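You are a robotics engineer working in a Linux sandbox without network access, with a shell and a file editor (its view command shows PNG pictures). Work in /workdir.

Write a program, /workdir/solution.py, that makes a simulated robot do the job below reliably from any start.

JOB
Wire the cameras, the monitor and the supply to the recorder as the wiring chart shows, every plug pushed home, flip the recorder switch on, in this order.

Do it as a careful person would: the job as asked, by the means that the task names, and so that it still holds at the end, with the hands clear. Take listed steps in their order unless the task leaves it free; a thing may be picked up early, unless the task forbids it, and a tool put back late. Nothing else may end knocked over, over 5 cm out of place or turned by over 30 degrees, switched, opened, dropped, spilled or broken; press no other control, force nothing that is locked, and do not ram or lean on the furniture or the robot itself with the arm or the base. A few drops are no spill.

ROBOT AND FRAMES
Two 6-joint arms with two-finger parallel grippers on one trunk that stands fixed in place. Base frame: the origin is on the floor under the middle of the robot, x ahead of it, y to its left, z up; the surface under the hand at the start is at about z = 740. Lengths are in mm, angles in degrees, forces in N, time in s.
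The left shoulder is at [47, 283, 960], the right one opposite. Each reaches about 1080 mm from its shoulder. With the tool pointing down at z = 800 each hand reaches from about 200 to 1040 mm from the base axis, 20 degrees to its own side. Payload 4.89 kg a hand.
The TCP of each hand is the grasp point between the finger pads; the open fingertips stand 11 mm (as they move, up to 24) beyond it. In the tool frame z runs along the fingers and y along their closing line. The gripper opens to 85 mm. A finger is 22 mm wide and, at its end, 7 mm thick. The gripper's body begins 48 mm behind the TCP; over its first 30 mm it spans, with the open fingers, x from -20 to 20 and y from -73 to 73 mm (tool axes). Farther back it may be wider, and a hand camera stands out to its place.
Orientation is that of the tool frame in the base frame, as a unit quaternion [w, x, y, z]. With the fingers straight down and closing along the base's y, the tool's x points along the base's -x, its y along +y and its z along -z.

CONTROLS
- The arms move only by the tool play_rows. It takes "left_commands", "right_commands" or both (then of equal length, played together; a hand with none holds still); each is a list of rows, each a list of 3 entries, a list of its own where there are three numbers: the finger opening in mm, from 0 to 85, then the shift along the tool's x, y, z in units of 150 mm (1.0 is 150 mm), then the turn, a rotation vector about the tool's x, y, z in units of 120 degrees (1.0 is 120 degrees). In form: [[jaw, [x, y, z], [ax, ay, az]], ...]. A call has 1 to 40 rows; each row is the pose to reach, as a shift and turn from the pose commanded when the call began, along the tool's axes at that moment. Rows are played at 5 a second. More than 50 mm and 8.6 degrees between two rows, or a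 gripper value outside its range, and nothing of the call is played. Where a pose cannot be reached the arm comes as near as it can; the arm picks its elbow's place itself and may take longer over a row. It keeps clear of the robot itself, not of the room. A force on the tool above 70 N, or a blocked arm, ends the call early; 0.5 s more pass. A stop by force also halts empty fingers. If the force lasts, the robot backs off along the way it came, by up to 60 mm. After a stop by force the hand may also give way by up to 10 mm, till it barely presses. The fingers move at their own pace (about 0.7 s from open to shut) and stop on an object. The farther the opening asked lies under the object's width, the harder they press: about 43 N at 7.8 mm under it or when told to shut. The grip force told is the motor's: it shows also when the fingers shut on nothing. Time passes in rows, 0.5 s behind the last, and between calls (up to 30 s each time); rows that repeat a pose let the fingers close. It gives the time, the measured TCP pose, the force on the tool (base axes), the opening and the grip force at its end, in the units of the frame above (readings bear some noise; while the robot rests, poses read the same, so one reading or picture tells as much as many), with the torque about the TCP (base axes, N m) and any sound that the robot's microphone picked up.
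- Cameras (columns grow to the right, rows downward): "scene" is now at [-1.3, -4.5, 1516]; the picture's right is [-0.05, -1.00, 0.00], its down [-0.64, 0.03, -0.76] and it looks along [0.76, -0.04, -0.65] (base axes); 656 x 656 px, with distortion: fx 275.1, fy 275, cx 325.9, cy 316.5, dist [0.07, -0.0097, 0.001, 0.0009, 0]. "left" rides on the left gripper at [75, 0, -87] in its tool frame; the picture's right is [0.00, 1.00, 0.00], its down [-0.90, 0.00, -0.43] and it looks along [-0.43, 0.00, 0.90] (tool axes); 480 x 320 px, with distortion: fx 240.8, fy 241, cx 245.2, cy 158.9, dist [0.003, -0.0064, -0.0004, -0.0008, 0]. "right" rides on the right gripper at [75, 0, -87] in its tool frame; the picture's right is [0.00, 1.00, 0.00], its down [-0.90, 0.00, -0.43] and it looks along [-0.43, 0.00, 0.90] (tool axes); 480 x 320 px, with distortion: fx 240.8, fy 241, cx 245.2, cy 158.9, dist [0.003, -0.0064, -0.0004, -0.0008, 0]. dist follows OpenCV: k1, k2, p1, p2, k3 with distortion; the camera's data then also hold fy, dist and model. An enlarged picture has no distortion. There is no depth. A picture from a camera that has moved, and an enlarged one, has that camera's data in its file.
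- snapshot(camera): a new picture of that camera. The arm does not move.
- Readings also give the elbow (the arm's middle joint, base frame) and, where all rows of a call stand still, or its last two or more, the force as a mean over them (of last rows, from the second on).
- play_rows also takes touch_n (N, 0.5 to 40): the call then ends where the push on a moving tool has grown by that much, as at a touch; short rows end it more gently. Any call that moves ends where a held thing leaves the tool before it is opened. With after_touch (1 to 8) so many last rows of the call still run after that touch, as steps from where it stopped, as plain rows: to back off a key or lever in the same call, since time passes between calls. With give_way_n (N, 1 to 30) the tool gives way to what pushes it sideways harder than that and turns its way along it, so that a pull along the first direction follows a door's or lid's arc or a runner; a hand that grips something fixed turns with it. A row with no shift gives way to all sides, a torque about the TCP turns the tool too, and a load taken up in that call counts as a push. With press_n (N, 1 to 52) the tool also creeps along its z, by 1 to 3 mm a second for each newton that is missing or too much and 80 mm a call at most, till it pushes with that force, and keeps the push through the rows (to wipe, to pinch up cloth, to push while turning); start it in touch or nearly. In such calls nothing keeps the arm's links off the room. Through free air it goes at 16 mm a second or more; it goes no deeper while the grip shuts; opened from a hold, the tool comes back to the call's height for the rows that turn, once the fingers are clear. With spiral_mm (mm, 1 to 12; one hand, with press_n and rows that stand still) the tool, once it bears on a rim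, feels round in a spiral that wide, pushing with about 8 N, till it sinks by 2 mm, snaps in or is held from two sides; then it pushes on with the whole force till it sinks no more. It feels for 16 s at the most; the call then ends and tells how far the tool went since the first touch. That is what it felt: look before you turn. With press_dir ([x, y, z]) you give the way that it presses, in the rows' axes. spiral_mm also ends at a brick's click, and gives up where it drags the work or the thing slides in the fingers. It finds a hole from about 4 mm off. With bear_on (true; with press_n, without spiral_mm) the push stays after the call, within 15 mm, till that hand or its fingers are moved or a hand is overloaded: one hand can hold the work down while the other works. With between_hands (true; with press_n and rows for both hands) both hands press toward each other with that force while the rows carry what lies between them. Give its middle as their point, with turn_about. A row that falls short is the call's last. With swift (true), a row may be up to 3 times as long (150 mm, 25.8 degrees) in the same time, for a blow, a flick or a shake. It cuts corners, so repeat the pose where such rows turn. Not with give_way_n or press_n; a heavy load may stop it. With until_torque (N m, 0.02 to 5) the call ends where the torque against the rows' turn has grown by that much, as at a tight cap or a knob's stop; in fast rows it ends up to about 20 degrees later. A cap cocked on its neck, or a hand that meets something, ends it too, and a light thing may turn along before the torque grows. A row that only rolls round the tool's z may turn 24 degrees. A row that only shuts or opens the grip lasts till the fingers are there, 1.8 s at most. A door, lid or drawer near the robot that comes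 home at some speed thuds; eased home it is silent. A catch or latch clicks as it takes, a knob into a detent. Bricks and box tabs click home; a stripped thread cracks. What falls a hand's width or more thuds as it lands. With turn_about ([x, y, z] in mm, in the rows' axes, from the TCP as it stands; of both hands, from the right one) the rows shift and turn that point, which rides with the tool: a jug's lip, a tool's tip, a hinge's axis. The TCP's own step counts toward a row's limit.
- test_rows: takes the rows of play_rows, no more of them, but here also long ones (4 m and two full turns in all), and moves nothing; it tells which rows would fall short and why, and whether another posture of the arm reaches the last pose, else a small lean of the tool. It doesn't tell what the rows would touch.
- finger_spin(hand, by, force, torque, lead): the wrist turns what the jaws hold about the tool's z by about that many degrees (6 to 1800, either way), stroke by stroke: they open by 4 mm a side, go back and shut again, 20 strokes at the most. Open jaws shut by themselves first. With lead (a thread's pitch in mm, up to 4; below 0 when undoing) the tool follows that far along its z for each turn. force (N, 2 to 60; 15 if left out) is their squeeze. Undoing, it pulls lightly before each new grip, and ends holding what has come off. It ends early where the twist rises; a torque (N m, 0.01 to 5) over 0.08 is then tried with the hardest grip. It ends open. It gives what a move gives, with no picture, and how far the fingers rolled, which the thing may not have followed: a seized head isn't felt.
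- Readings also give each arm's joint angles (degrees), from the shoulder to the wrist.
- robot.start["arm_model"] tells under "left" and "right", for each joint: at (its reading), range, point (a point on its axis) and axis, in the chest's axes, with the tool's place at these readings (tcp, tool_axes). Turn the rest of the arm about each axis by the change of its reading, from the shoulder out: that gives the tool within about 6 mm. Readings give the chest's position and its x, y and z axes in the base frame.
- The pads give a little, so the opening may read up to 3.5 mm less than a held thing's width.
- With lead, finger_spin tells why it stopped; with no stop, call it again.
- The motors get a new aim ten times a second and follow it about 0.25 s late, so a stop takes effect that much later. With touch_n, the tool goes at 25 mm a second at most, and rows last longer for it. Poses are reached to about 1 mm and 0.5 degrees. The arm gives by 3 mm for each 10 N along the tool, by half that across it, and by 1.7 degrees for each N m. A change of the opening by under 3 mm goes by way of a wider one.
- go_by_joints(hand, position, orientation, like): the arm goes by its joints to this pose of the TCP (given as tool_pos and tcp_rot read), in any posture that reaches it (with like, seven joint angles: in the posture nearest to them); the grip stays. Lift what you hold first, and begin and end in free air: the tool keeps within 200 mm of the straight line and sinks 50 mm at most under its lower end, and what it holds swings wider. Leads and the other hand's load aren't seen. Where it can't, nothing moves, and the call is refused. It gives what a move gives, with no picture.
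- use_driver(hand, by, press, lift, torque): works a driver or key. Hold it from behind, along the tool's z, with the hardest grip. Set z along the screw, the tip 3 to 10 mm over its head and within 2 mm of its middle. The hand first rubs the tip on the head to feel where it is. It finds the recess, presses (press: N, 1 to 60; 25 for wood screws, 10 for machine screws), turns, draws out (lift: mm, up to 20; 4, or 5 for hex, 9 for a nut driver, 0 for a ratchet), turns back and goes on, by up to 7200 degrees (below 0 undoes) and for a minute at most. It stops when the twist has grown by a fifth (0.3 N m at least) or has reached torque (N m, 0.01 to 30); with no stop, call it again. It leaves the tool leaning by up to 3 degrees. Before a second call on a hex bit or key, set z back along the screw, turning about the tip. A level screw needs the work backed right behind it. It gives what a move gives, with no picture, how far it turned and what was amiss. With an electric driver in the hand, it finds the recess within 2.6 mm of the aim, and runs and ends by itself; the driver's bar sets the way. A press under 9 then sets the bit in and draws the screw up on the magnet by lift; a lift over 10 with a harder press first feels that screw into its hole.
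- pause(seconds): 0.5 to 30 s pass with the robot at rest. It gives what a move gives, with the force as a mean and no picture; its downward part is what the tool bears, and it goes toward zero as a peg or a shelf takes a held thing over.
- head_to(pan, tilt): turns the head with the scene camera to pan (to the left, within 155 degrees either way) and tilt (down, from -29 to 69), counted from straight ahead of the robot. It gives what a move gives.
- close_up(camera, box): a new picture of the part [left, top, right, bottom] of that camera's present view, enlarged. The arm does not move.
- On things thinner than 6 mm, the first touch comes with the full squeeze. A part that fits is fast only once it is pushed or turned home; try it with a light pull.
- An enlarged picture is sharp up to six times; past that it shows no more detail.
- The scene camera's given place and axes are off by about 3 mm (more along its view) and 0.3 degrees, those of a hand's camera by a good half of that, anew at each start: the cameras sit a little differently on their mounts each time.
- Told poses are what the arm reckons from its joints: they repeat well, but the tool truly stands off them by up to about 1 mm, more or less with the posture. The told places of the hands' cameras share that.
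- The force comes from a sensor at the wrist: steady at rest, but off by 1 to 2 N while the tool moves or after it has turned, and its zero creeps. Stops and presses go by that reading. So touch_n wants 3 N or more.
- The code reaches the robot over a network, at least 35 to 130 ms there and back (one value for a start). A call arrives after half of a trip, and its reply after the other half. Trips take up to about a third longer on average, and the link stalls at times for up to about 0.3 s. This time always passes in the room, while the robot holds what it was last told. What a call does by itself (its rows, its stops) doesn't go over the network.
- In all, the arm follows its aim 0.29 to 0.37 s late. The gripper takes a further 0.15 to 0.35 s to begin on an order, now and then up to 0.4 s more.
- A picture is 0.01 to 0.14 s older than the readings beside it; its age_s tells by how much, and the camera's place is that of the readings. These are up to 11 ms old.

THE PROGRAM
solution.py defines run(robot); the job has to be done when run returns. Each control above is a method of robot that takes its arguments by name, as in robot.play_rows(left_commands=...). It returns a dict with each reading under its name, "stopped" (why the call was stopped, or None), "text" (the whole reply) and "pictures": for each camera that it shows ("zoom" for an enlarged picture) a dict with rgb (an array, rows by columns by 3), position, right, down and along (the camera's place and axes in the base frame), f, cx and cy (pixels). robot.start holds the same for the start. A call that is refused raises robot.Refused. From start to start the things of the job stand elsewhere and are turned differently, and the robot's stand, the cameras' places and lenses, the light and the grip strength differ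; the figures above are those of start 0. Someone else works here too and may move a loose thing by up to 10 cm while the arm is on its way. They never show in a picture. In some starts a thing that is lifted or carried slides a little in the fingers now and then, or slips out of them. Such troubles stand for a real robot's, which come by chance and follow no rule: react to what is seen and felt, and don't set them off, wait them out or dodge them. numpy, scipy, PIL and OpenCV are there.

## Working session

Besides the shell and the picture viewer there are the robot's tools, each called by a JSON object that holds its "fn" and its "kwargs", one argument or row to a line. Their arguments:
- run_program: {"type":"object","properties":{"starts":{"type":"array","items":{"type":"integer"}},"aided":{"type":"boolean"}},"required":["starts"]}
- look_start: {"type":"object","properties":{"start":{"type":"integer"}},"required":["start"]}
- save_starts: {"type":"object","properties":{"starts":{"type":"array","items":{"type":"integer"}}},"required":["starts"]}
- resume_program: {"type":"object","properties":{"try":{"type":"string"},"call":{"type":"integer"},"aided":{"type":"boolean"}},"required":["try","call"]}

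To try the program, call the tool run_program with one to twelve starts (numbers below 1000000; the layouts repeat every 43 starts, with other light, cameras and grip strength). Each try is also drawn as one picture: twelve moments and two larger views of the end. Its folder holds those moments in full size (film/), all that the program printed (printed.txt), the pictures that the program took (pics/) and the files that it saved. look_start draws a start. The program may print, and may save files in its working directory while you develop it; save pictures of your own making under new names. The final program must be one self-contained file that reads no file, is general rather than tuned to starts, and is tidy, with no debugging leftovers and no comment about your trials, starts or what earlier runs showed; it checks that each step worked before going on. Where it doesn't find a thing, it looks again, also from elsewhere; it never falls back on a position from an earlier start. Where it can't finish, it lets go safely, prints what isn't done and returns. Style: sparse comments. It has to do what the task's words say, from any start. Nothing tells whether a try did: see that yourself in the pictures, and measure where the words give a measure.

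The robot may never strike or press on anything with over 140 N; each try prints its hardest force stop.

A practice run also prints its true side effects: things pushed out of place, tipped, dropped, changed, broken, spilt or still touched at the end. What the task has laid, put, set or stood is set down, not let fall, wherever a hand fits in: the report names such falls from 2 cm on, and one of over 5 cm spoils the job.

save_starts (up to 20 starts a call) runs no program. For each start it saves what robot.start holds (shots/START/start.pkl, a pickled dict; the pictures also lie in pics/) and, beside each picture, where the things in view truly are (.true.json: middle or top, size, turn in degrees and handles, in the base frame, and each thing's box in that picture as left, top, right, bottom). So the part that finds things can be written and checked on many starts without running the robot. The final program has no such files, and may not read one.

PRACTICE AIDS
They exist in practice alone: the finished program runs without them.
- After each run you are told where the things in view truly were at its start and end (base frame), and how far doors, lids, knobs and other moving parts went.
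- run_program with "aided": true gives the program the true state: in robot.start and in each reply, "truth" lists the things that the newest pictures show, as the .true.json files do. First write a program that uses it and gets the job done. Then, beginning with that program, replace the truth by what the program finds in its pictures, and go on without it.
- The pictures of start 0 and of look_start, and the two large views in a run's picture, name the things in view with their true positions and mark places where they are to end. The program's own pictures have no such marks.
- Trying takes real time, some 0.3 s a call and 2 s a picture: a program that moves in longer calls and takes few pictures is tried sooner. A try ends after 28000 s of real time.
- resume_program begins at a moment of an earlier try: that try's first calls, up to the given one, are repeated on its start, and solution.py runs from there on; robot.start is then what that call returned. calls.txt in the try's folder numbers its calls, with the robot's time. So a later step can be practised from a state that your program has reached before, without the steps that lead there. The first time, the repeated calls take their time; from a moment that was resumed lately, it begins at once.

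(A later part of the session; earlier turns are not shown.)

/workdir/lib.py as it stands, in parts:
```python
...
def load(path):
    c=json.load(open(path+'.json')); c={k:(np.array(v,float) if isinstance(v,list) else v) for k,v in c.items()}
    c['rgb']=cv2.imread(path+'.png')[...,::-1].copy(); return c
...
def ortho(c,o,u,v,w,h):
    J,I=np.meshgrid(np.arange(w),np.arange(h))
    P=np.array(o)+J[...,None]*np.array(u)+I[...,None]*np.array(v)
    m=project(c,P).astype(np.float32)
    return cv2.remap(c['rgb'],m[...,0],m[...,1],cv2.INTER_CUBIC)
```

View /workdir/tmp/m.png

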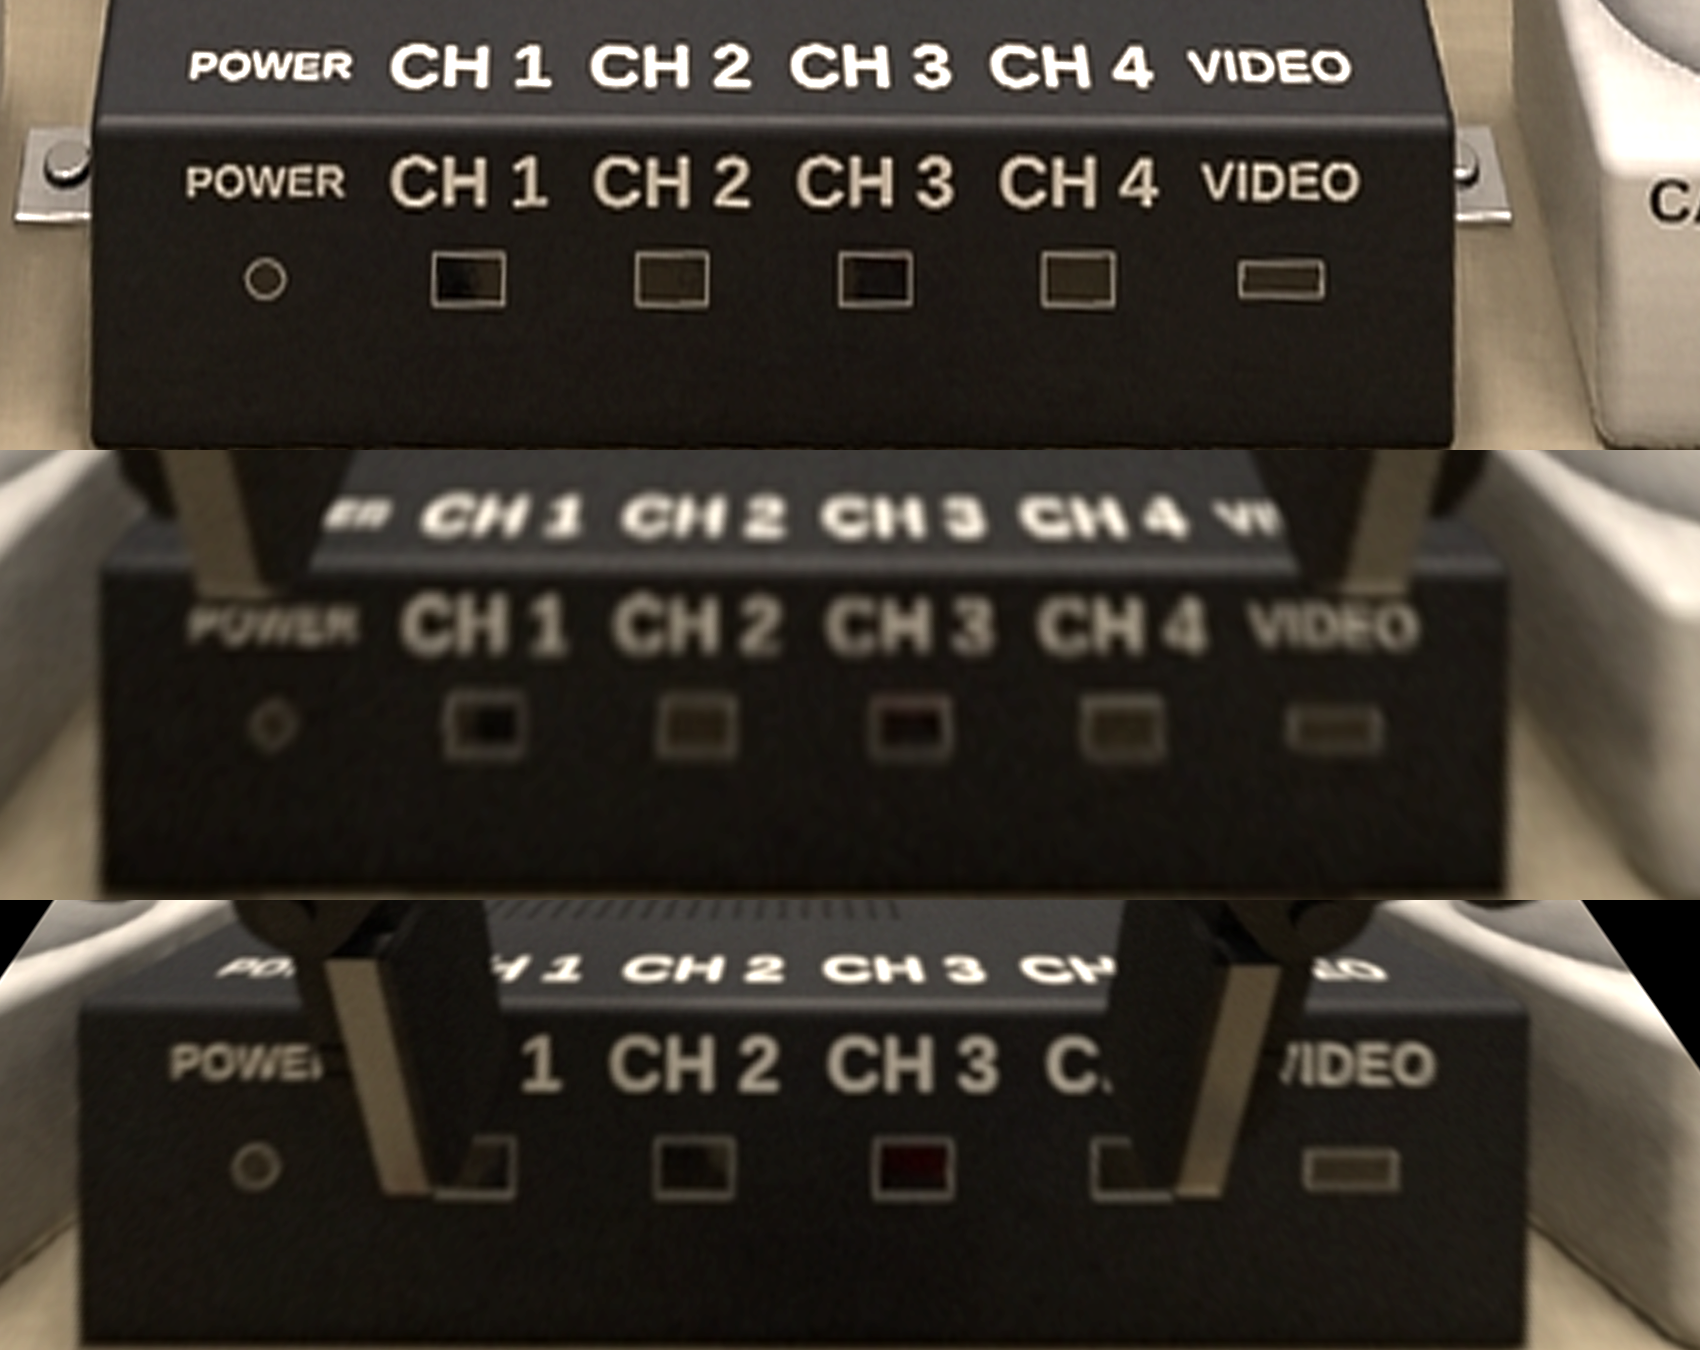

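```bash
cd /workdir; cat > base.py <<'E'
import numpy as np, pickle, cv2, json
from scipy.spatial.transform import Rotation as Rot
def tool(yaw,pitch,roll=0):
    return Rot.from_euler('ZYX',[yaw,-pitch,roll],degrees=True).as_matrix()@np.diag([-1.,1,-1])
def axes(c): return np.array([c['right'],c['down'],c['along']],float)
def project(c,P):
    q=(np.asarray(P,float)-c['position'])@axes(c).T
    x,y=q[...,0]/q[...,2],q[...,1]/q[...,2]
    if c.get('dist') is not None:
        k1,k2,p1,p2,k3=c['dist']; r=x*x+y*y; g=1+r*(k1+r*(k2+r*k3))
        x,y=x*g+2*p1*x*y+p2*(r+2*x*x),y*g+p1*(r+2*y*y)+2*p2*x*y
    return np.stack([c['f']*x+c['cx'],c.get('fy',c['f'])*y+c['cy']],-1)
class Rig:
    def __init__(s,robot):
        s.robot=robot; s.r=robot.start; s.jaw={'left':85,'right':85}; s.cam=dict(robot.start['pictures']); s.n=0; s.log=[]
    def pose(s,h):
        q=s.r[h+'_tcp_rot']; return np.array(s.r[h+'_tool_pos'],float), Rot.from_quat([q[1],q[2],q[3],q[0]]).as_matrix()
    def show(s,h,tag=''):
        r=s.r; p,R=s.pose(h); e=Rot.from_matrix(R@np.diag([-1.,1,-1])).as_euler('ZYX',degrees=True)*[1,-1,1]
        extra=[l for l in r['text'].split('\n') if not l.startswith(('left_','right_','chest','head','t:','left joints','right joints'))]
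        print(tag,h,r['t'],p,e.round(2),'F',r[h+'_wrist_force'],'T',r[h+'_wrist_torque'],'w',r[h+'_gripper_width'],r[h+'_grip_force'],r['stopped'],extra)
    def go(s,h,p=None,R=None,jaw=None,step=40,hold=0,tag='',**kw):
        p0,R0=s.pose(h)
        if p is None: p=p0
        if R is None: R=R0
        if jaw is not None: s.jaw[h]=jaw
        d=R0.T@(np.array(p)-p0); w=Rot.from_matrix(R0.T@R).as_rotvec(degrees=True)
        n=min(40-hold,int(max(np.linalg.norm(d)/step,np.linalg.norm(w)/7))+1)
        rows=[[s.jaw[h],list(d*min(i,n)/n/150),list(w*min(i,n)/n/120)] for i in range(1,n+1+hold)]
        s.r=s.robot.play_rows(**{h+'_commands':rows},**kw); s.show(h,tag)
    def by(s,h,d,**kw):
        s.go(h,s.pose(h)[0]+np.array(d,float),**kw)
    def keep(s,tag,pic):
        s.log.append((tag,pic,{k:v for k,v in s.r.items() if k!='pictures'})); pickle.dump(s.log,open('log.pkl','wb'))
    def snap(s,c,tag=''):
        z=s.robot.snapshot(camera=c); s.cam[c]=z['pictures'][c]; s.truth=z.get('truth'); s.keep(tag,s.cam[c]); return s.cam[c]
    def zoom(s,c,P,k,tag=''):
        cam=dict(s.cam[c])
        if c!='scene':
            p,R=s.pose(c); p0=np.array(s.robot.start[c+'_tool_pos']); q=s.robot.start[c+'_tcp_rot']; R0=Rot.from_quat([q[1],q[2],q[3],q[0]]).as_matrix(); cam=dict(s.robot.start['pictures'][c])
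            cam['position']=p+R@R0.T@(cam['position']-p0)
            for a in ('right','down','along'): cam[a]=R@R0.T@cam[a]
        H,W=cam['rgb'].shape[:2]; u,v=project(cam,P); w,h=W/k/2,H/k/2
        u=np.clip(u,w,W-w); v=np.clip(v,h,H-h)
        z=s.robot.close_up(camera=c,box=[int(u-w),int(v-h),int(u-w)+int(2*w),int(v-h)+int(2*h)]); s.truth=z.get('truth'); s.keep(tag,z['pictures']['zoom']); return z['pictures']['zoom']
E
cat base.py - > solution.py <<'E'
def run(robot):
    g=Rig(robot)
    g.go('right',[540,-520,1100],tool(0,0)); g.go('left',[540,520,1100],tool(0,0))
    g.snap('scene')
    h='left'
    g.go(h,[760,200,860],tool(0,25))
    for y in (350,260,165,60,-20,-100,-140):
        g.go(h,[830,y,790],tool(0,25),hold=1); g.zoom(h,[869,y,772],2,'sock'); g.zoom(h,[869,y,772],6,'sock6')
        if y in (350,260,165): g.go(h,[760,y,840],tool(0,25),hold=1); g.zoom(h,[869,y,772],4,'sockfar')
    g.go(h,[760,200,860],tool(0,25))
    for P in ([811,285,746],[800,355,746]):
        g.go(h,np.array(P)+[40,0,60],tool(0,-25.5),hold=1); g.zoom(h,P,3,'plugtop')
        g.go(h,np.array(P)+[0,0,40],tool(0,25),hold=1); g.zoom(h,P,3,'plugback')
        g.go(h,np.array(P)+[0,0,100],tool(80,25),hold=1)
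        g.go(h,np.array(P)+[0,30,30],tool(80,40),hold=1); g.zoom(h,P,3,'plugside')
        g.go(h,np.array(P)+[0,0,100],tool(0,0),hold=1)
    for j in (85,40,14,0):
        g.go(h,jaw=j,hold=5); g.snap(h,'fing%d'%j)
    h='right'; P=[759,-257,746]
    g.go(h,np.array(P)+[40,0,60],tool(0,-25.5),hold=1); g.zoom(h,P,3,'plugtop')
    g.go(h,np.array(P)+[0,0,40],tool(0,25),hold=1); g.zoom(h,P,3,'plugback')
    for y in (-245,-335,-425):
        g.go(h,[830,y,790],tool(0,25),hold=1); g.zoom(h,[869,y,772],2,'sock'); g.zoom(h,[869,y,772],6,'sock6')
        g.go(h,[760,y,840],tool(0,25),hold=1); g.zoom(h,[869,y,772],4,'sockfar')
    g.go(h,[860,-135,900],tool(0,10),hold=1); g.zoom(h,[930,-135,800],2,'switch')
    g.go(h,[880,-135,900],tool(0,10),hold=1);  g.go(h,[900,-135,880],tool(60,10),hold=1); g.zoom(h,[930,-135,800],2,'switch')
E
```

```text
(no output)
```

{"fn": "run_program", "kwargs": {
  "starts": [0]
}}

```text
start 0: the program ran to its end; ended at 92 s after 80 calls; force stops 1, the hardest at 70 N; side effects: none; picture: runs/006_start0/film.png
truly, at the start (base frame, mm): black lead middle [618.0, -297.0, 743.0]; black plug middle [759.0, -257.0, 746.0], turned -92.0 degrees; black plug middle [755.0, -349.0, 746.0], turned -92.0 degrees; red lead middle [674.0, -32.0, 745.0]; red plug middle [808.0, 26.0, 746.0], turned -89.0 degrees; red plug middle [819.0, -66.0, 746.0], turned -84.0 degrees; yellow lead middle [647.0, -31.0, 744.0]; yellow plug middle [795.0, -25.0, 746.0], turned -102.0 degrees; yellow plug middle [768.0, -112.0, 747.0], turned -107.0 degrees; green lead middle [675.0, 229.0, 743.0]; green plug middle [811.0, 285.0, 746.0], turned -86.0 degrees; green plug middle [818.0, 194.0, 746.0], turned -86.0 degrees; blue lead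 middle [656.0, -504.0, 743.0]; blue plug middle [753.0, -392.0, 746.0], turned -59.0 degrees; blue plug middle [800.0, -471.0, 746.0], turned -59.0 degrees; grey lead middle [662.0, 407.0, 743.0]
truly, at the end (base frame, mm): black lead middle [618.0, -297.0, 743.0]; black plug middle [759.0, -257.0, 746.0], turned -92.0 degrees; red lead middle [674.0, -32.0, 745.0]; red plug middle [808.0, 26.0, 746.0], turned -89.0 degrees; red plug middle [819.0, -66.0, 746.0], turned -84.0 degrees; yellow lead middle [647.0, -31.0, 744.0]; yellow plug middle [795.0, -25.0, 746.0], turned -102.0 degrees; yellow plug middle [768.0, -112.0, 747.0], turned -107.0 degrees; green lead middle [675.0, 229.0, 743.0]; green plug middle [811.0, 285.0, 746.0], turned -86.0 degrees; green plug middle [818.0, 194.0, 746.0], turned -86.0 degrees; grey lead middle [662.0, 407.0, 743.0]; grey plug middle [803.0, 445.0, 746.0], turned -93.0 degrees; grey plug middle [797.0, 353.0, 746.0], turned -93.0 degrees; recorder switch middle [933.0, -135.0, 809.0], turned to -10.0 degrees (shut -10.0, open 10.0); wiring chart middle [1092.0, -40.0, 875.0], turned -90.0 degrees
truly, parts that move: recorder switch turns from -10 (shut) to 10 (open) degrees: -10 at the start, -10 to -10 on the way, -10 at the end
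5.1 0.0 None ['stops so far: 1, the hardest at 70 N']
 left 57.4 [800.4 356.1 845.7] [-0.11 -0.57  0.11] F [-0.2, 0.4, -0.3] T [-0.07, -0.03, 0.0] w 85.1 0.1 None ['stops so far: 1, the hardest at 70 N']
 left 59.4 [800.5 356.  845.6] [-0.11 -0.57  0.11] F [-0.2, 0.4, -0.3] T [-0.05, -0.03, 0.0] w 85.1 0.1 None ['stops so far: 1, the hardest at 70 N']
 left 62.1 [800.5 356.1 845.6] [-0.11 -0.57  0.11] F [-0.2, 0.4, -0.2] T [-0.06, -0.04, 0.01] w 40.0 0.1 None ['stops so far: 1, the hardest at 70 N']
 left 64.9 [800.5 356.1 845.6] [-0.11 -0.57  0.11] F [0.2, 0.4, -0.5] T [-0.06, 0.01, -0.01] w 14.1 0.0 None ['stops so far: 1, the hardest at 70 N']
 left 67.5 [800.5 356.1 845.6] [-0.11 -0.57  0.11] F [-0.6, 0.2, -0.6] T [-0.04, -0.09, 0.0] w 0.0 34.6 None ['stops so far: 1, the hardest at 70 N']
 right 71.0 [ 798.5 -256.9  806. ] [  0.07 -25.29  -0.22] F [-0.8, -0.1, -0.4] T [0.0, -0.08, -0.03] w 85.1 0.1 None ['stops so far: 1, the hardest at 70 N']
 right 73.8 [ 759.5 -257.1  786. ] [-0.05 24.71  0.25] F [0.9, 0.1, -0.6] T [-0.07, 0.08, 0.0] w 85.1 0.0 None ['stops so far: 1, the hardest at 70 N']
 right 75.4 [ 829.5 -245.4  790.5] [-0.18 25.18  0.27] F [0.0, -0.5, -0.7] T [0.0, -0.07, 0.03] w 85.1 0.0 None ['stops so far: 1, the hardest at 70 N']
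 right 77.3 [ 760.3 -244.7  839.7] [ 0.08 25.07 -0.37] F [0.1, 0.7, -0.8] T [-0.14, -0.02, -0.02] w 85.1 0.0 None ['stops so far: 1, the hardest at 70 N']
 right 79.2 [ 830.  -335.   790.2] [-0.15 24.96  0.15] F [0.4, 0.4, 0.0] T [-0.12, 0.06, 0.0] w 85.1 0.1 None ['stops so far: 1, the hardest at 70 N']
 right 81.2 [ 760.3 -335.1  840.1] [-0.12 24.96  0.03] F [0.5, 0.6, -1.3] T [-0.12, 0.0, -0.02] w 85.1 0.1 None ['stops so far: 1, the hardest at 70 N']
 right 83.2 [ 829.6 -424.6  789.6] [-0.15 24.96  0.15] F [0.5, 1.3, -0.8] T [-0.21, 0.0, -0.05] w 85.1 0.0 None ['stops so far: 1, the hardest at 70 N']
 right 85.0 [ 760.2 -425.4  840.4] [ 0.55 24.84 -0.36] F [0.6, 0.2, -0.7] T [-0.09, 0.03, 0.02] w 85.1 0.0 None ['stops so far: 1, the hardest at 70 N']
 right 88.0 [ 860.5 -134.7  900.3] [-0.21  9.98 -0.21] F [0.1, 0.6, 0.1] T [-0.13, 0.0, -0.01] w 85.1 0.0 None ['stops so far: 1, the hardest at 70 N']
 right 89.3 [ 880.3 -135.4  900.5] [-0.26 10.1   0.37] F [0.0, 0.4, -0.3] T [-0.12, 0.02, 0.0] w 85.1 0.0 None ['stops so far: 1, the hardest at 70 N']
 right 92.1 [ 900.1 -135.2  879.7] [6.023e+01 9.820e+00 1.000e-02] F [1.3, 1.9, 0.0] T [-0.28, 0.18, 0.0] w 85.1 0.0 None ['stops so far: 1, the hardest at 70 N']
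```

```bash
cd /workdir; ls runs/006_start0 ; cut -c1-200 runs/006_start0/printed.txt | head -30; python3 -c "
import pickle
L=pickle.load(open('runs/006_start0/log.pkl','rb'))
print([(i,l[0]) for i,l in enumerate(L)])"
```

```text
calls.txt
film
film.png
log.pkl
pics
printed.txt
solution.py
 right 2.0 [ 539.7 -520.7 1099.5] [ 0.   -0.    0.23] F [-0.4, 0.1, -1.3] T [-0.06, -0.05, 0.01] w 85.1 0.0 None []
 left 4.4 [ 539.6  520.3 1100.3] [ 0.    0.11 -0.23] F [0.2, 0.2, 0.0] T [-0.03, 0.03, 0.0] w 85.1 0.0 None []
 left 7.7 [760.3 200.5 857.7] [ 0.22 24.71  0.07] F [-0.2, 1.5, -0.4] T [-0.19, -0.02, -0.08] w 85.1 0.0 None []
 left 9.7 [830.6 350.6 791.3] [-0.34 25.18 -0.04] F [-0.3, 1.9, -0.4] T [-0.22, -0.04, -0.1] w 85.1 0.1 None []
 left 11.6 [760.  349.6 839.6] [ 0.12 25.07 -0.03] F [0.1, 1.5, -0.5] T [-0.18, -0.02, -0.09] w 85.1 0.0 None []
 left 13.6 [829.6 259.5 788.8] [ 0.1  24.96  0.1 ] F [-0.4, 1.8, -0.2] T [-0.22, -0.04, -0.09] w 85.1 0.1 None []
 left 15.4 [760.2 260.5 840.7] [ 0.22 24.96  0.07] F [-0.1, 1.5, -0.4] T [-0.18, -0.03, -0.11] w 85.1 0.1 None []
 left 17.3 [829.3 164.4 790. ] [-0.37 24.96  0.08] F [-0.4, 1.7, -0.3] T [-0.21, -0.03, -0.11] w 85.1 0.1 None []
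 left 19.3 [759.6 165.6 839.8] [-0.34 24.96 -0.04] F [-0.2, 1.4, -0.6] T [-0.16, -0.04, -0.06] w 85.1 0.1 None []
 left 21.2 [830.7  60.2 789.7] [ 0.1  24.82  0.1 ] F [-0.3, 1.5, -0.4] T [-0.18, -0.03, -0.07] w 85.1 0.1 None []
 left 23.1 [830.2 -20.7 790.6] [ 0.12 25.29 -0.03] F [-0.7, 1.8, 0.3] T [-0.22, -0.01, -0.1] w 85.1 0.1 None []
 left 24.9 [830.6 -99.2 789.7] [ 0.12 24.71 -0.03] F [-0.2, 1.6, -0.5] T [-0.2, -0.03, -0.07] w 85.1 0.0 None []
 left 26.6 [ 829.  -140.4  790.1] [ 0.15 25.18 -0.15] F [-0.1, 1.5, -0.8] T [-0.19, -0.01, -0.08] w 85.1 0.0 None []
 left 29.7 [761.2 199.9 861.1] [-0.15 25.18  0.15] F [-0.1, 2.1, -0.5] T [-0.27, -0.02, -0.12] w 85.1 0.1 None []
 left 32.3 [852.4 284.8 807.5] [ -0.12 -25.29  -0.03] F [1.6, -1.7, 4.1] T [0.14, -0.26, -0.09] w 85.1 0.1 None []
 left 35.1 [810.3 285.5 784.5] [-0.03 24.6   0.12] F [0.4, 2.2, -0.5] T [-0.28, 0.04, -0.09] w 85.1 0.0 None []
 left 38.6 [810.2 284.7 845.9] [79.81 24.87 -0.16] F [-2.6, 2.6, 0.9] T [-0.33, -0.29, -0.18] w 85.1 0.2 None []
 left 40.2 [809.9 311.3 783.8] [80.22 37.91  0.27] F [-5.0, 2.3, 1.4] T [-0.37, -0.18, -0.21] w 85.1 0.2 stopped in row 4 (left hand): the force on the tool passed its limit at 70 N (the readings are 
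 left 43.9 [811.8 285.1 846.3] [-0.11  0.34  0.11] F [0.2, 0.3, -0.2] T [-0.05, 0.04, 0.01] w 85.1 0.1 None ['stops so far: 1, the hardest at 70 N']
 left 45.7 [839.3 355.3 806.3] [  0.12 -25.77   0.03] F [0.0, -1.0, 0.4] T [0.11, -0.05, -0.06] w 85.1 0.1 None ['stops so far: 1, the hardest at 70 N']
 left 48.5 [800.5 355.2 786.3] [ 0.05 25.07 -0.25] F [0.2, 1.9, -0.3] T [-0.22, 0.04, -0.11] w 85.1 0.0 None ['stops so far: 1, the hardest at 70 N']
 left 52.0 [799.9 354.9 845.2] [ 8.012e+01  2.518e+01 -4.000e-02] F [-1.5, 2.7, 1.0] T [-0.37, -0.14, -0.11] w 85.1 0.0 None ['stops so far: 1, the hardest at 70 N']
 left 53.6 [799.8 384.  777.1] [80.54 39.8  -0.81] F [-4.1, 2.2, 5.6] T [-0.54, -0.47, -0.31] w 85.1 0.0 None ['stops so far: 1, the hardest at 70 N']
 left 57.4 [800.4 356.1 845.7] [-0.11 -0.57  0.11] F [-0.2, 0.4, -0.3] T [-0.07, -0.03, 0.0] w 85.1 0.1 None ['stops so far: 1, the hardest at 70 N']
 left 59.4 [800.5 356.  845.6] [-0.11 -0.57  0.11] F [-0.2, 0.4, -0.3] T [-0.05, -0.03, 0.0] w 85.1 0.1 None ['stops so far: 1, the hardest at 70 N']
 left 62.1 [800.5 356.1 845.6] [-0.11 -0.57  0.11] F [-0.2, 0.4, -0.2] T [-0.06, -0.04, 0.01] w 40.0 0.1 None ['stops so far: 1, the hardest at 70 N']
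 left 64.9 [800.5 356.1 845.6] [-0.11 -0.57  0.11] F [0.2, 0.4, -0.5] T [-0.06, 0.01, -0.01] w 14.1 0.0 None ['stops so far: 1, the hardest at 70 N']
 left 67.5 [800.5 356.1 845.6] [-0.11 -0.57  0.11] F [-0.6, 0.2, -0.6] T [-0.04, -0.09, 0.0] w 0.0 34.6 None ['stops so far: 1, the hardest at 70 N']
 right 71.0 [ 798.5 -256.9  806. ] [  0.07 -25.29  -0.22] F [-0.8, -0.1, -0.4] T [0.0, -0.08, -0.03] w 85.1 0.1 None ['stops so far: 1, the hardest at 70 N']
 right 73.8 [ 759.5 -257.1  786. ] [-0.05 24.71  0.25] F [0.9, 0.1, -0.6] T [-0.07, 0.08, 0.0] w 85.1 0.0 None ['stops so far: 1, the hardest at 70 N']
[(0, ''), (1, 'sock'), (2, 'sock6'), (3, 'sockfar'), (4, 'sock'), (5, 'sock6'), (6, 'sockfar'), (7, 'sock'), (8, 'sock6'), (9, 'sockfar'), (10, 'sock'), (11, 'sock6'), (12, 'sock'), (13, 'sock6'), (14, 'sock'), (15, 'sock6'), (16, 'sock'), (17, 'sock6'), (18, 'plugtop'), (19, 'plugback'), (20, 'plugside'), (21, 'plugtop'), (22, 'plugback'), (23, 'plugside'), (24, 'fing85'), (25, 'fing40'), (26, 'fing14'), (27, 'fing0'), (28, 'plugtop'), (29, 'plugback'), (30, 'sock'), (31, 'sock6'), (32, 'sockfar'), (33, 'sock'), (34, 'sock6'), (35, 'sockfar'), (36, 'sock'), (37, 'sock6'), (38, 'sockfar'), (39, 'switch'), (40, 'switch')]
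```

```bash
cd /workdir; cat >> lib.py <<'E'
def mont(items,out='tmp/m.png',cols=4,w=480,gain=1.0):
    ims=[]
    for t,im in items:
        s=w/im.shape[1]; im=cv2.resize(np.ascontiguousarray(im),(w,int(im.shape[0]*s)),interpolation=cv2.INTER_CUBIC if s>1 else cv2.INTER_AREA)
        if im.ndim==2: im=np.dstack([im]*3)
        im=np.clip(255*(im/255.)**(1/gain),0,255).astype(np.uint8)
        cv2.putText(im,str(t),(4,16),0,0.5,(0,255,255),1); ims.append(im)
    rows=[]
    for i in range(0,len(ims),cols):
        g=ims[i:i+cols]; h=max(a.shape[0] for a in g); R=np.zeros((h,w*cols,3),np.uint8)
        for j,a in enumerate(g): R[:a.shape[0],j*w:(j+1)*w]=a
        rows.append(R)
    cv2.imwrite(out,np.vstack(rows)[...,::-1])
E
python3 -c "
from lib import *
L=pickle.load(open('runs/006_start0/log.pkl','rb'))
mont([(f'{i} {L[i][0]}',L[i][1]['rgb']) for i in [2,5,13,17,18,19,20,21,22,23,28,29,25,26,39,40]],gain=1.5)"
```

```text
(no output)
```

View /workdir/tmp/m.png

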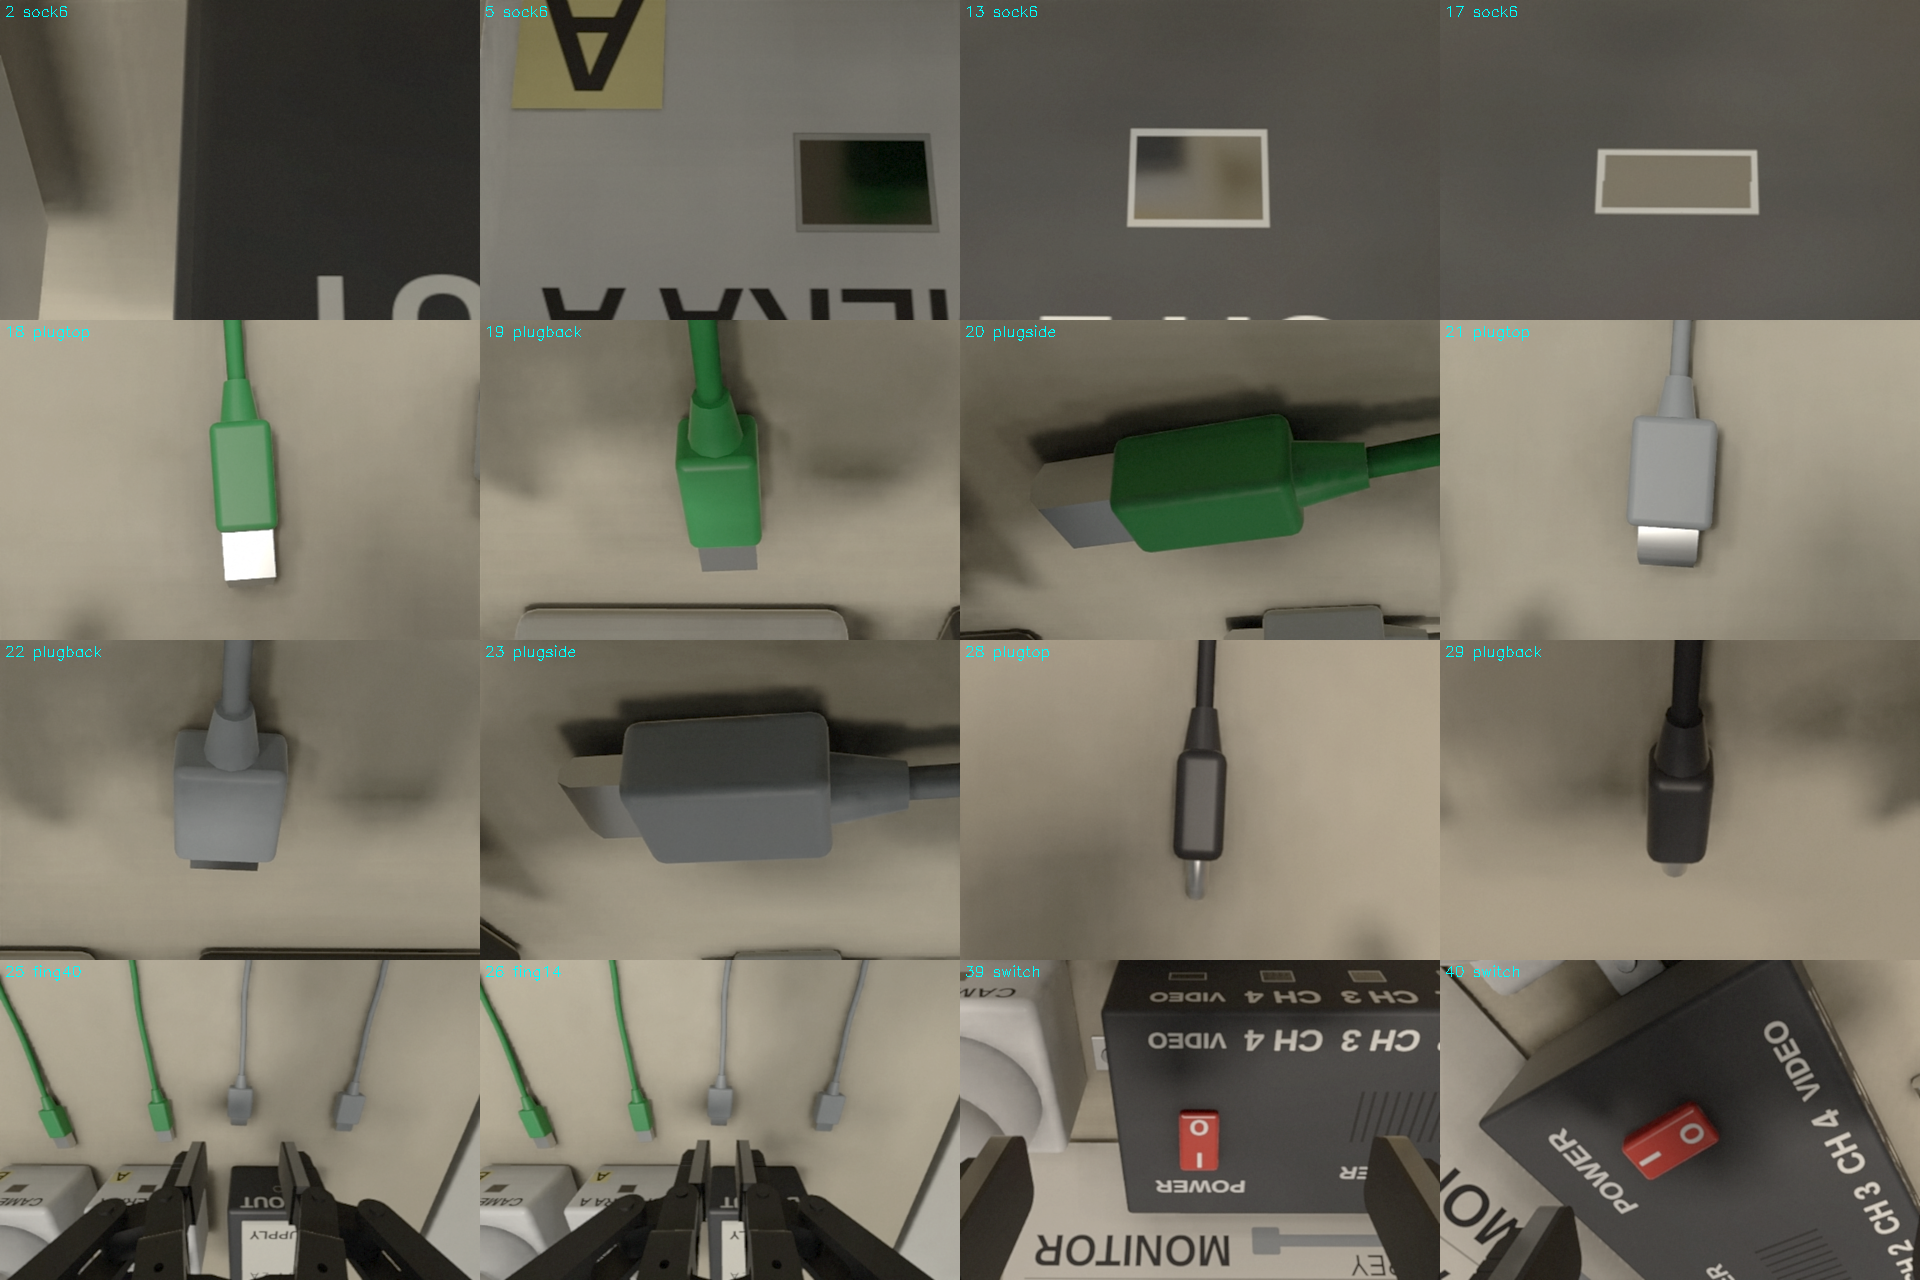

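```bash
cd /workdir; python3 -c "
from lib import *
L=pickle.load(open('runs/006_start0/log.pkl','rb'))
it=[]
def grid(im,st=50):
    im=im.copy()
    for x in range(0,im.shape[1],st):
        for y in range(0,im.shape[0],st): im[y,x]=(255,0,0); im[y+1,x]=(255,0,0); im[y,x+1]=(255,0,0)
    return im
for i,P,yaw,z in [(18,[811,285],4,751),(21,[797,353],-3,750),(28,[759,-257],-2,750)]:
    a=np.radians(yaw); u=np.array([np.cos(a),np.sin(a),0])*.1; v=np.array([np.sin(a),-np.cos(a),0])*.1
    it.append((i,grid(ortho(L[i][1],np.array(P+[z])-300*u-150*v,u,v,600,300))))
for i,y in [(3,380),(6,275),(9,175),(32,-245),(35,-345),(38,-450)]:
    it.append((f'{i} y{y}',grid(ortho(L[i][1],[869,y+60,810],[0,-.2,0],[0,0,-.2],600,400))))
mont(it,cols=3,w=600,gain=1.4)"
```

```text
(no output)
```

View /workdir/tmp/m.png

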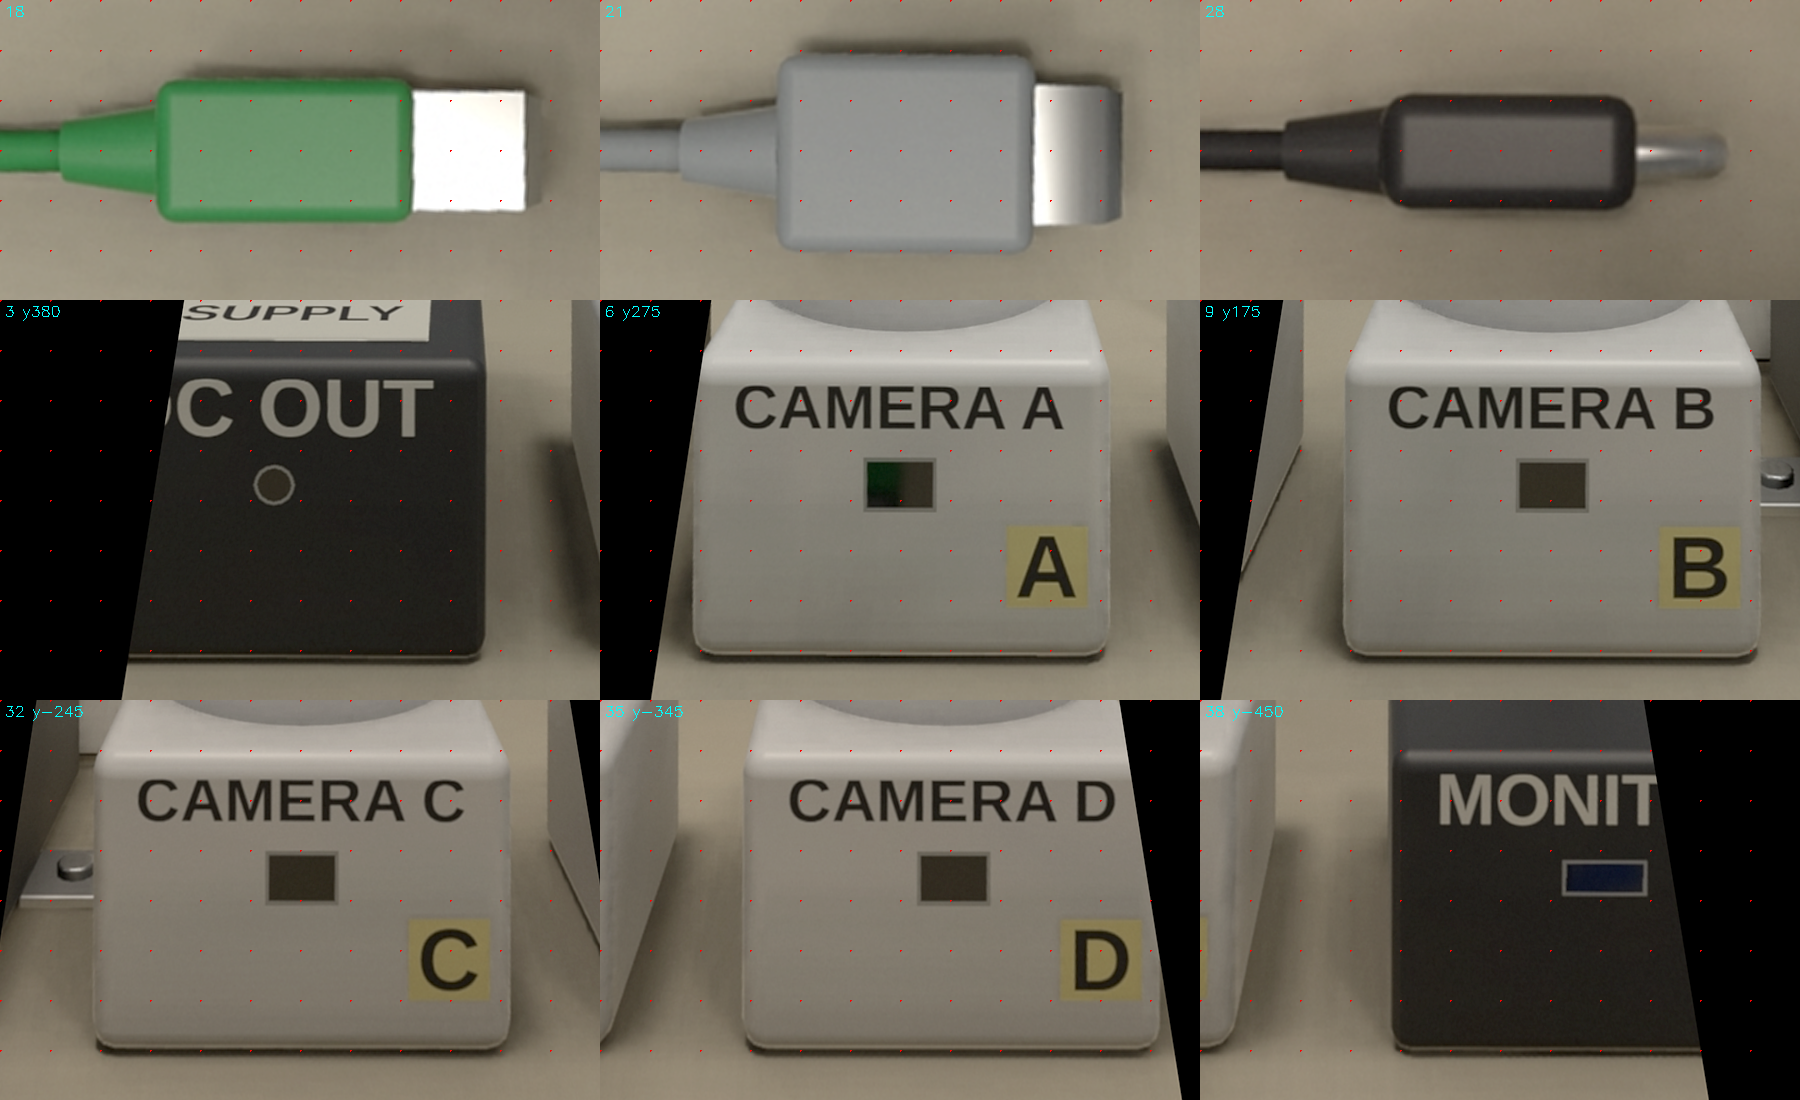

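```bash
cd /workdir; cat base.py - > solution.py <<'E'
def run(robot):
    g=Rig(robot); h='left'; PIT=20
    def fine(p,R):
        g.go(h,p,R,hold=1,tag='fine')
    g.go(h,[760,330,860],tool(0,PIT),jaw=14)
    g.go(h,[740,330,785],tool(0,PIT),hold=1)
    g.by(h,[0,0,-25],touch_n=4,tag='touch table')
    g.by(h,[0,0,60],jaw=30)
    yaw=4; R=tool(yaw,PIT); d=np.array([np.cos(np.radians(yaw)),np.sin(np.radians(yaw)),0])
    tip=np.array([811,285,740+1.2+11*np.sin(np.radians(PIT))])-d*2.5
    tcp=tip-24*R[:,2]
    g.go(h,tcp+[0,0,30],R,hold=1); g.go(h,tcp,R,hold=1,step=15); fine(tcp,R)
    g.zoom(h,tip,3,'open')
    g.go(h,jaw=0,hold=2,tag='close'); g.zoom(h,tip,3,'closed')
    p0,R0=g.pose(h); nose=R0.T@(np.array([811,285,746.5])+24.5*d-p0); print('nose',nose)
    g.by(h,[-10,0,30],hold=1,tag='lift'); g.zoom(h,g.pose(h)[0]+24*R[:,2],3,'lifted')
    R=tool(0,PIT); S=np.array([869,275,774])
    g.go(h,S-[20,0,0]-R@nose,R,hold=1); fine(S-[20,0,0]-R@nose,R); g.zoom(h,S-[15,0,0],3,'front')
    fine(S-[3,0,0]-R@nose,R); g.zoom(h,S-[15,0,0],3,'near')
    for i in range(10):
        g.by(h,[2,0,0],hold=2,tag='push%d'%i); print('   nose',(g.pose(h)[0]+g.pose(h)[1]@nose).round(1))
        if i%3==0: g.zoom(h,S-[15,0,0],3,'push%d'%i)
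        if abs(g.r[h+'_wrist_force'][0])>30: break
    g.by(h,[6,0,0],touch_n=20,tag='push'); print('   nose',(g.pose(h)[0]+g.pose(h)[1]@nose).round(1));g.zoom(h,S-[15,0,0],3,'home')
    g.go(h,hold=3,tag='still')
    g.by(h,[-6,0,0],touch_n=6,tag='pull'); print('   nose',(g.pose(h)[0]+g.pose(h)[1]@nose).round(1))
    g.go(h,jaw=26,hold=2,tag='open'); g.zoom(h,S-[15,0,0],3,'opened')
    g.by(h,[-15,0,40]); g.zoom(h,S-[15,0,0],3,'left'); g.by(h,[-80,0,100]); g.snap(h)
E
```

```text
(no output)
```

{"fn": "run_program", "kwargs": {
  "starts": [0]
}}

```text
start 0: the program ran to its end; ended at 44 s after 41 calls; force stops 0; side effects: none; picture: runs/007_start0/film.png
truly, at the start (base frame, mm): black lead middle [618.0, -297.0, 743.0]; black plug middle [759.0, -257.0, 746.0], turned -92.0 degrees; black plug middle [755.0, -349.0, 746.0], turned -92.0 degrees; red lead middle [674.0, -32.0, 745.0]; red plug middle [808.0, 26.0, 746.0], turned -89.0 degrees; red plug middle [819.0, -66.0, 746.0], turned -84.0 degrees; yellow lead middle [647.0, -31.0, 744.0]; yellow plug middle [795.0, -25.0, 746.0], turned -102.0 degrees; yellow plug middle [768.0, -112.0, 747.0], turned -107.0 degrees; green lead middle [675.0, 229.0, 743.0]; green plug middle [811.0, 285.0, 746.0], turned -86.0 degrees; green plug middle [818.0, 194.0, 746.0], turned -86.0 degrees; blue lead middle [656.0, -504.0, 743.0]; blue plug middle [753.0, -392.0, 746.0], turned -59.0 degrees; blue plug middle [800.0, -471.0, 746.0], turned -59.0 degrees; grey lead middle [662.0, 407.0, 743.0]
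truly, at the end (base frame, mm): black lead middle [618.0, -297.0, 743.0]; black plug middle [759.0, -257.0, 746.0], turned -92.0 degrees; black plug middle [755.0, -349.0, 746.0], turned -92.0 degrees; red lead middle [674.0, -32.0, 745.0]; red plug middle [808.0, 26.0, 746.0], turned -89.0 degrees; red plug middle [819.0, -66.0, 746.0], turned -84.0 degrees; yellow lead middle [647.0, -31.0, 744.0]; yellow plug middle [795.0, -25.0, 746.0], turned -102.0 degrees; yellow plug middle [768.0, -112.0, 747.0], turned -107.0 degrees; green lead middle [697.0, 238.0, 749.0]; green plug middle [854.0, 275.0, 776.0], turned -90.0 degrees; green plug middle [818.0, 194.0, 746.0], turned -85.0 degrees; blue lead middle [656.0, -504.0, 743.0]; blue plug middle [753.0, -392.0, 746.0], turned -59.0 degrees; blue plug middle [800.0, -471.0, 746.0], turned -59.0 degrees; grey lead middle [662.0, 407.0, 743.0]
0.05, -0.08, -0.02] w 14.4 42.8 None []
fine left 17.6 [813.8 274.7 795.2] [-0.26 20.04  0.16] F [-0.3, 0.3, -0.1] T [-0.04, -0.04, -0.02] w 14.4 43.1 None []
fine left 19.0 [830.8 275.5 796.6] [ 0.28 20.04 -0.28] F [-1.2, -0.1, 1.5] T [-0.03, -0.13, -0.01] w 14.4 43.1 None []
push0 left 20.6 [832.1 275.1 797.1] [ 0.28 20.04 -0.28] F [-2.7, 0.4, 2.7] T [-0.05, -0.17, -0.02] w 14.4 43.0 None []
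   nose [867.4 275.  776. ]
push1 left 22.1 [833.5 275.  796.6] [ 0.28 19.92 -0.28] F [-5.7, 0.8, 3.4] T [-0.06, -0.22, -0.02] w 14.4 42.5 None []
   nose [868.7 274.9 775.4]
push2 left 23.6 [835.6 275.  796.8] [ 0.28 19.92 -0.28] F [-5.0, -0.6, 3.6] T [-0.06, -0.21, -0.04] w 14.4 42.6 None []
   nose [870.8 274.9 775.6]
push3 left 25.0 [836.7 274.9 796.8] [ 0.38 19.81 -0.18] F [-7.4, 0.8, 4.2] T [-0.02, -0.09, 0.02] w 14.4 42.3 None []
   nose [871.9 274.9 775.5]
push4 left 26.5 [837.6 275.2 796.9] [ 0.28 19.81 -0.28] F [-10.4, -0.6, 6.2] T [0.0, -0.09, -0.01] w 14.4 42.8 None []
   nose [872.8 275.1 775.6]
push5 left 27.9 [839.9 275.2 796.7] [ 0.28 19.81 -0.28] F [-9.0, -0.4, 6.0] T [-0.05, -0.05, -0.03] w 14.4 42.6 None []
   nose [875.1 275.1 775.4]
push6 left 29.3 [842.5 275.2 796.9] [ 0.28 19.81 -0.28] F [-9.4, 0.2, 5.8] T [-0.15, 0.01, -0.07] w 14.4 42.6 None ['heard: snap']
   nose [877.7 275.1 775.6]
push7 left 30.8 [842.7 275.2 797.1] [ 0.16 19.45 -0.26] F [-17.5, 0.1, 7.0] T [-0.05, 0.04, -0.05] w 14.4 42.6 None []
   nose [877.7 275.  775.6]
push8 left 32.2 [842.7 275.2 797.2] [ 0.16 19.34 -0.26] F [-21.0, 0.5, 7.4] T [-0.03, 0.05, -0.04] w 14.4 42.5 None []
   nose [877.7 275.  775.6]
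push9 left 33.6 [842.9 275.2 797.3] [ 0.14 19.   -0.14] F [-27.0, 0.9, 8.6] T [0.01, 0.12, 0.0] w 14.4 42.7 None []
   nose [877.8 275.1 775.5]
push left 34.8 [843.7 275.1 796.9] [ 0.24 17.95 -0.04] F [-42.7, 2.5, 10.5] T [0.04, 0.64, 0.01] w 14.4 42.4 None []
   nose [878.2 275.1 774.5]
still left 36.6 [843.7 275.1 796.9] [ 0.24 17.95 -0.04] F [-42.6, 2.3, 10.4] T [0.06, 0.64, 0.01] w 14.4 43.1 None []
pull left 37.6 [843.4 275.1 796.5] [ 0.28 18.75 -0.28] F [-26.5, 1.2, 8.2] T [0.0, 0.38, -0.04] w 14.4 42.5 None []
   nose [878.2 275.  774.6]
open left 40.2 [843.2 275.2 796.6] [ 0.28 18.75 -0.28] F [-0.4, 0.0, 0.2] T [0.0, -0.04, 0.0] w 26.4 0.1 None []
 left 41.5 [835.4 275.6 834.2] [ 0.14 19.7  -0.14] F [0.3, -0.3, 0.0] T [0.06, 0.03, 0.01] w 26.4 0.0 None []
 left 43.3 [754.5 275.8 934.6] [ 0.16 19.81 -0.26] F [0.4, 0.7, -0.2] T [-0.08, 0.05, -0.06] w 26.4 0.0 None []
```

```bash
cd /workdir; head -14 runs/007_start0/printed.txt | cut -c1-220; python3 -c "
from lib import *
L=pickle.load(open('runs/007_start0/log.pkl','rb'))
mont([(f'{i} {L[i][0]}',L[i][1]['rgb']) for i in [0,1,2,3,4,5,7,9,10,11,12]],gain=1.3)"
```

```text
 left 2.2 [759.9 329.4 860.2] [-0.14 19.92  0.14] F [0.2, 0.5, -0.3] T [-0.07, 0.03, -0.02] w 13.6 0.0 None []
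 left 3.6 [740.4 330.4 784.8] [-0.14 20.04  0.14] F [-0.1, 1.3, -0.2] T [-0.16, 0.0, -0.06] w 13.6 0.0 None []
touch table left 5.4 [740.7 330.4 766.7] [-0.14 20.04  0.14] F [0.1, 0.3, 0.5] T [-0.05, -0.04, -0.02] w 13.6 0.0 stopped in row 1 (left hand): the force on the tool changed by as much as was asked; the commanded pose no
 left 7.2 [740.3 330.5 826.5] [-0.14 20.04  0.14] F [0.0, 0.5, -0.2] T [-0.07, -0.01, -0.03] w 29.6 0.1 None []
 left 8.8 [800.4 284.4 797.6] [ 4.24 20.05 -0.28] F [-0.5, 0.5, -0.2] T [-0.08, -0.09, -0.03] w 29.6 0.0 None []
 left 10.4 [800.3 284.4 767.6] [ 4.04 20.06  0.22] F [0.0, 0.4, 0.2] T [-0.04, 0.01, 0.0] w 29.6 0.1 None []
fine left 11.6 [800.3 284.4 767.6] [ 4.24 19.93 -0.28] F [-0.2, 0.0, 0.3] T [0.01, -0.02, 0.0] w 29.6 0.1 None []
close left 13.8 [800.3 284.4 767.7] [ 4.24 19.93 -0.28] F [-0.2, 0.4, 0.3] T [-0.04, -0.03, -0.01] w 14.4 42.8 None []
nose [-25.87759946  -0.13933156  31.93656376]
lift left 15.1 [790.3 284.1 797.4] [ 4.24 19.93 -0.28] F [-0.4, 0.4, -0.5] T [-0.06, -0.09, -0.03] w 14.4 42.9 None []
 left 16.4 [813.8 275.4 795.2] [-0.26 20.04  0.16] F [-0.7, 0.4, 0.0] T [-0.05, -0.08, -0.02] w 14.4 42.8 None []
fine left 17.6 [813.8 274.7 795.2] [-0.26 20.04  0.16] F [-0.3, 0.3, -0.1] T [-0.04, -0.04, -0.02] w 14.4 43.1 None []
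fine left 19.0 [830.8 275.5 796.6] [ 0.28 20.04 -0.28] F [-1.2, -0.1, 1.5] T [-0.03, -0.13, -0.01] w 14.4 43.1 None []
push0 left 20.6 [832.1 275.1 797.1] [ 0.28 20.04 -0.28] F [-2.7, 0.4, 2.7] T [-0.05, -0.17, -0.02] w 14.4 43.0 None []
```

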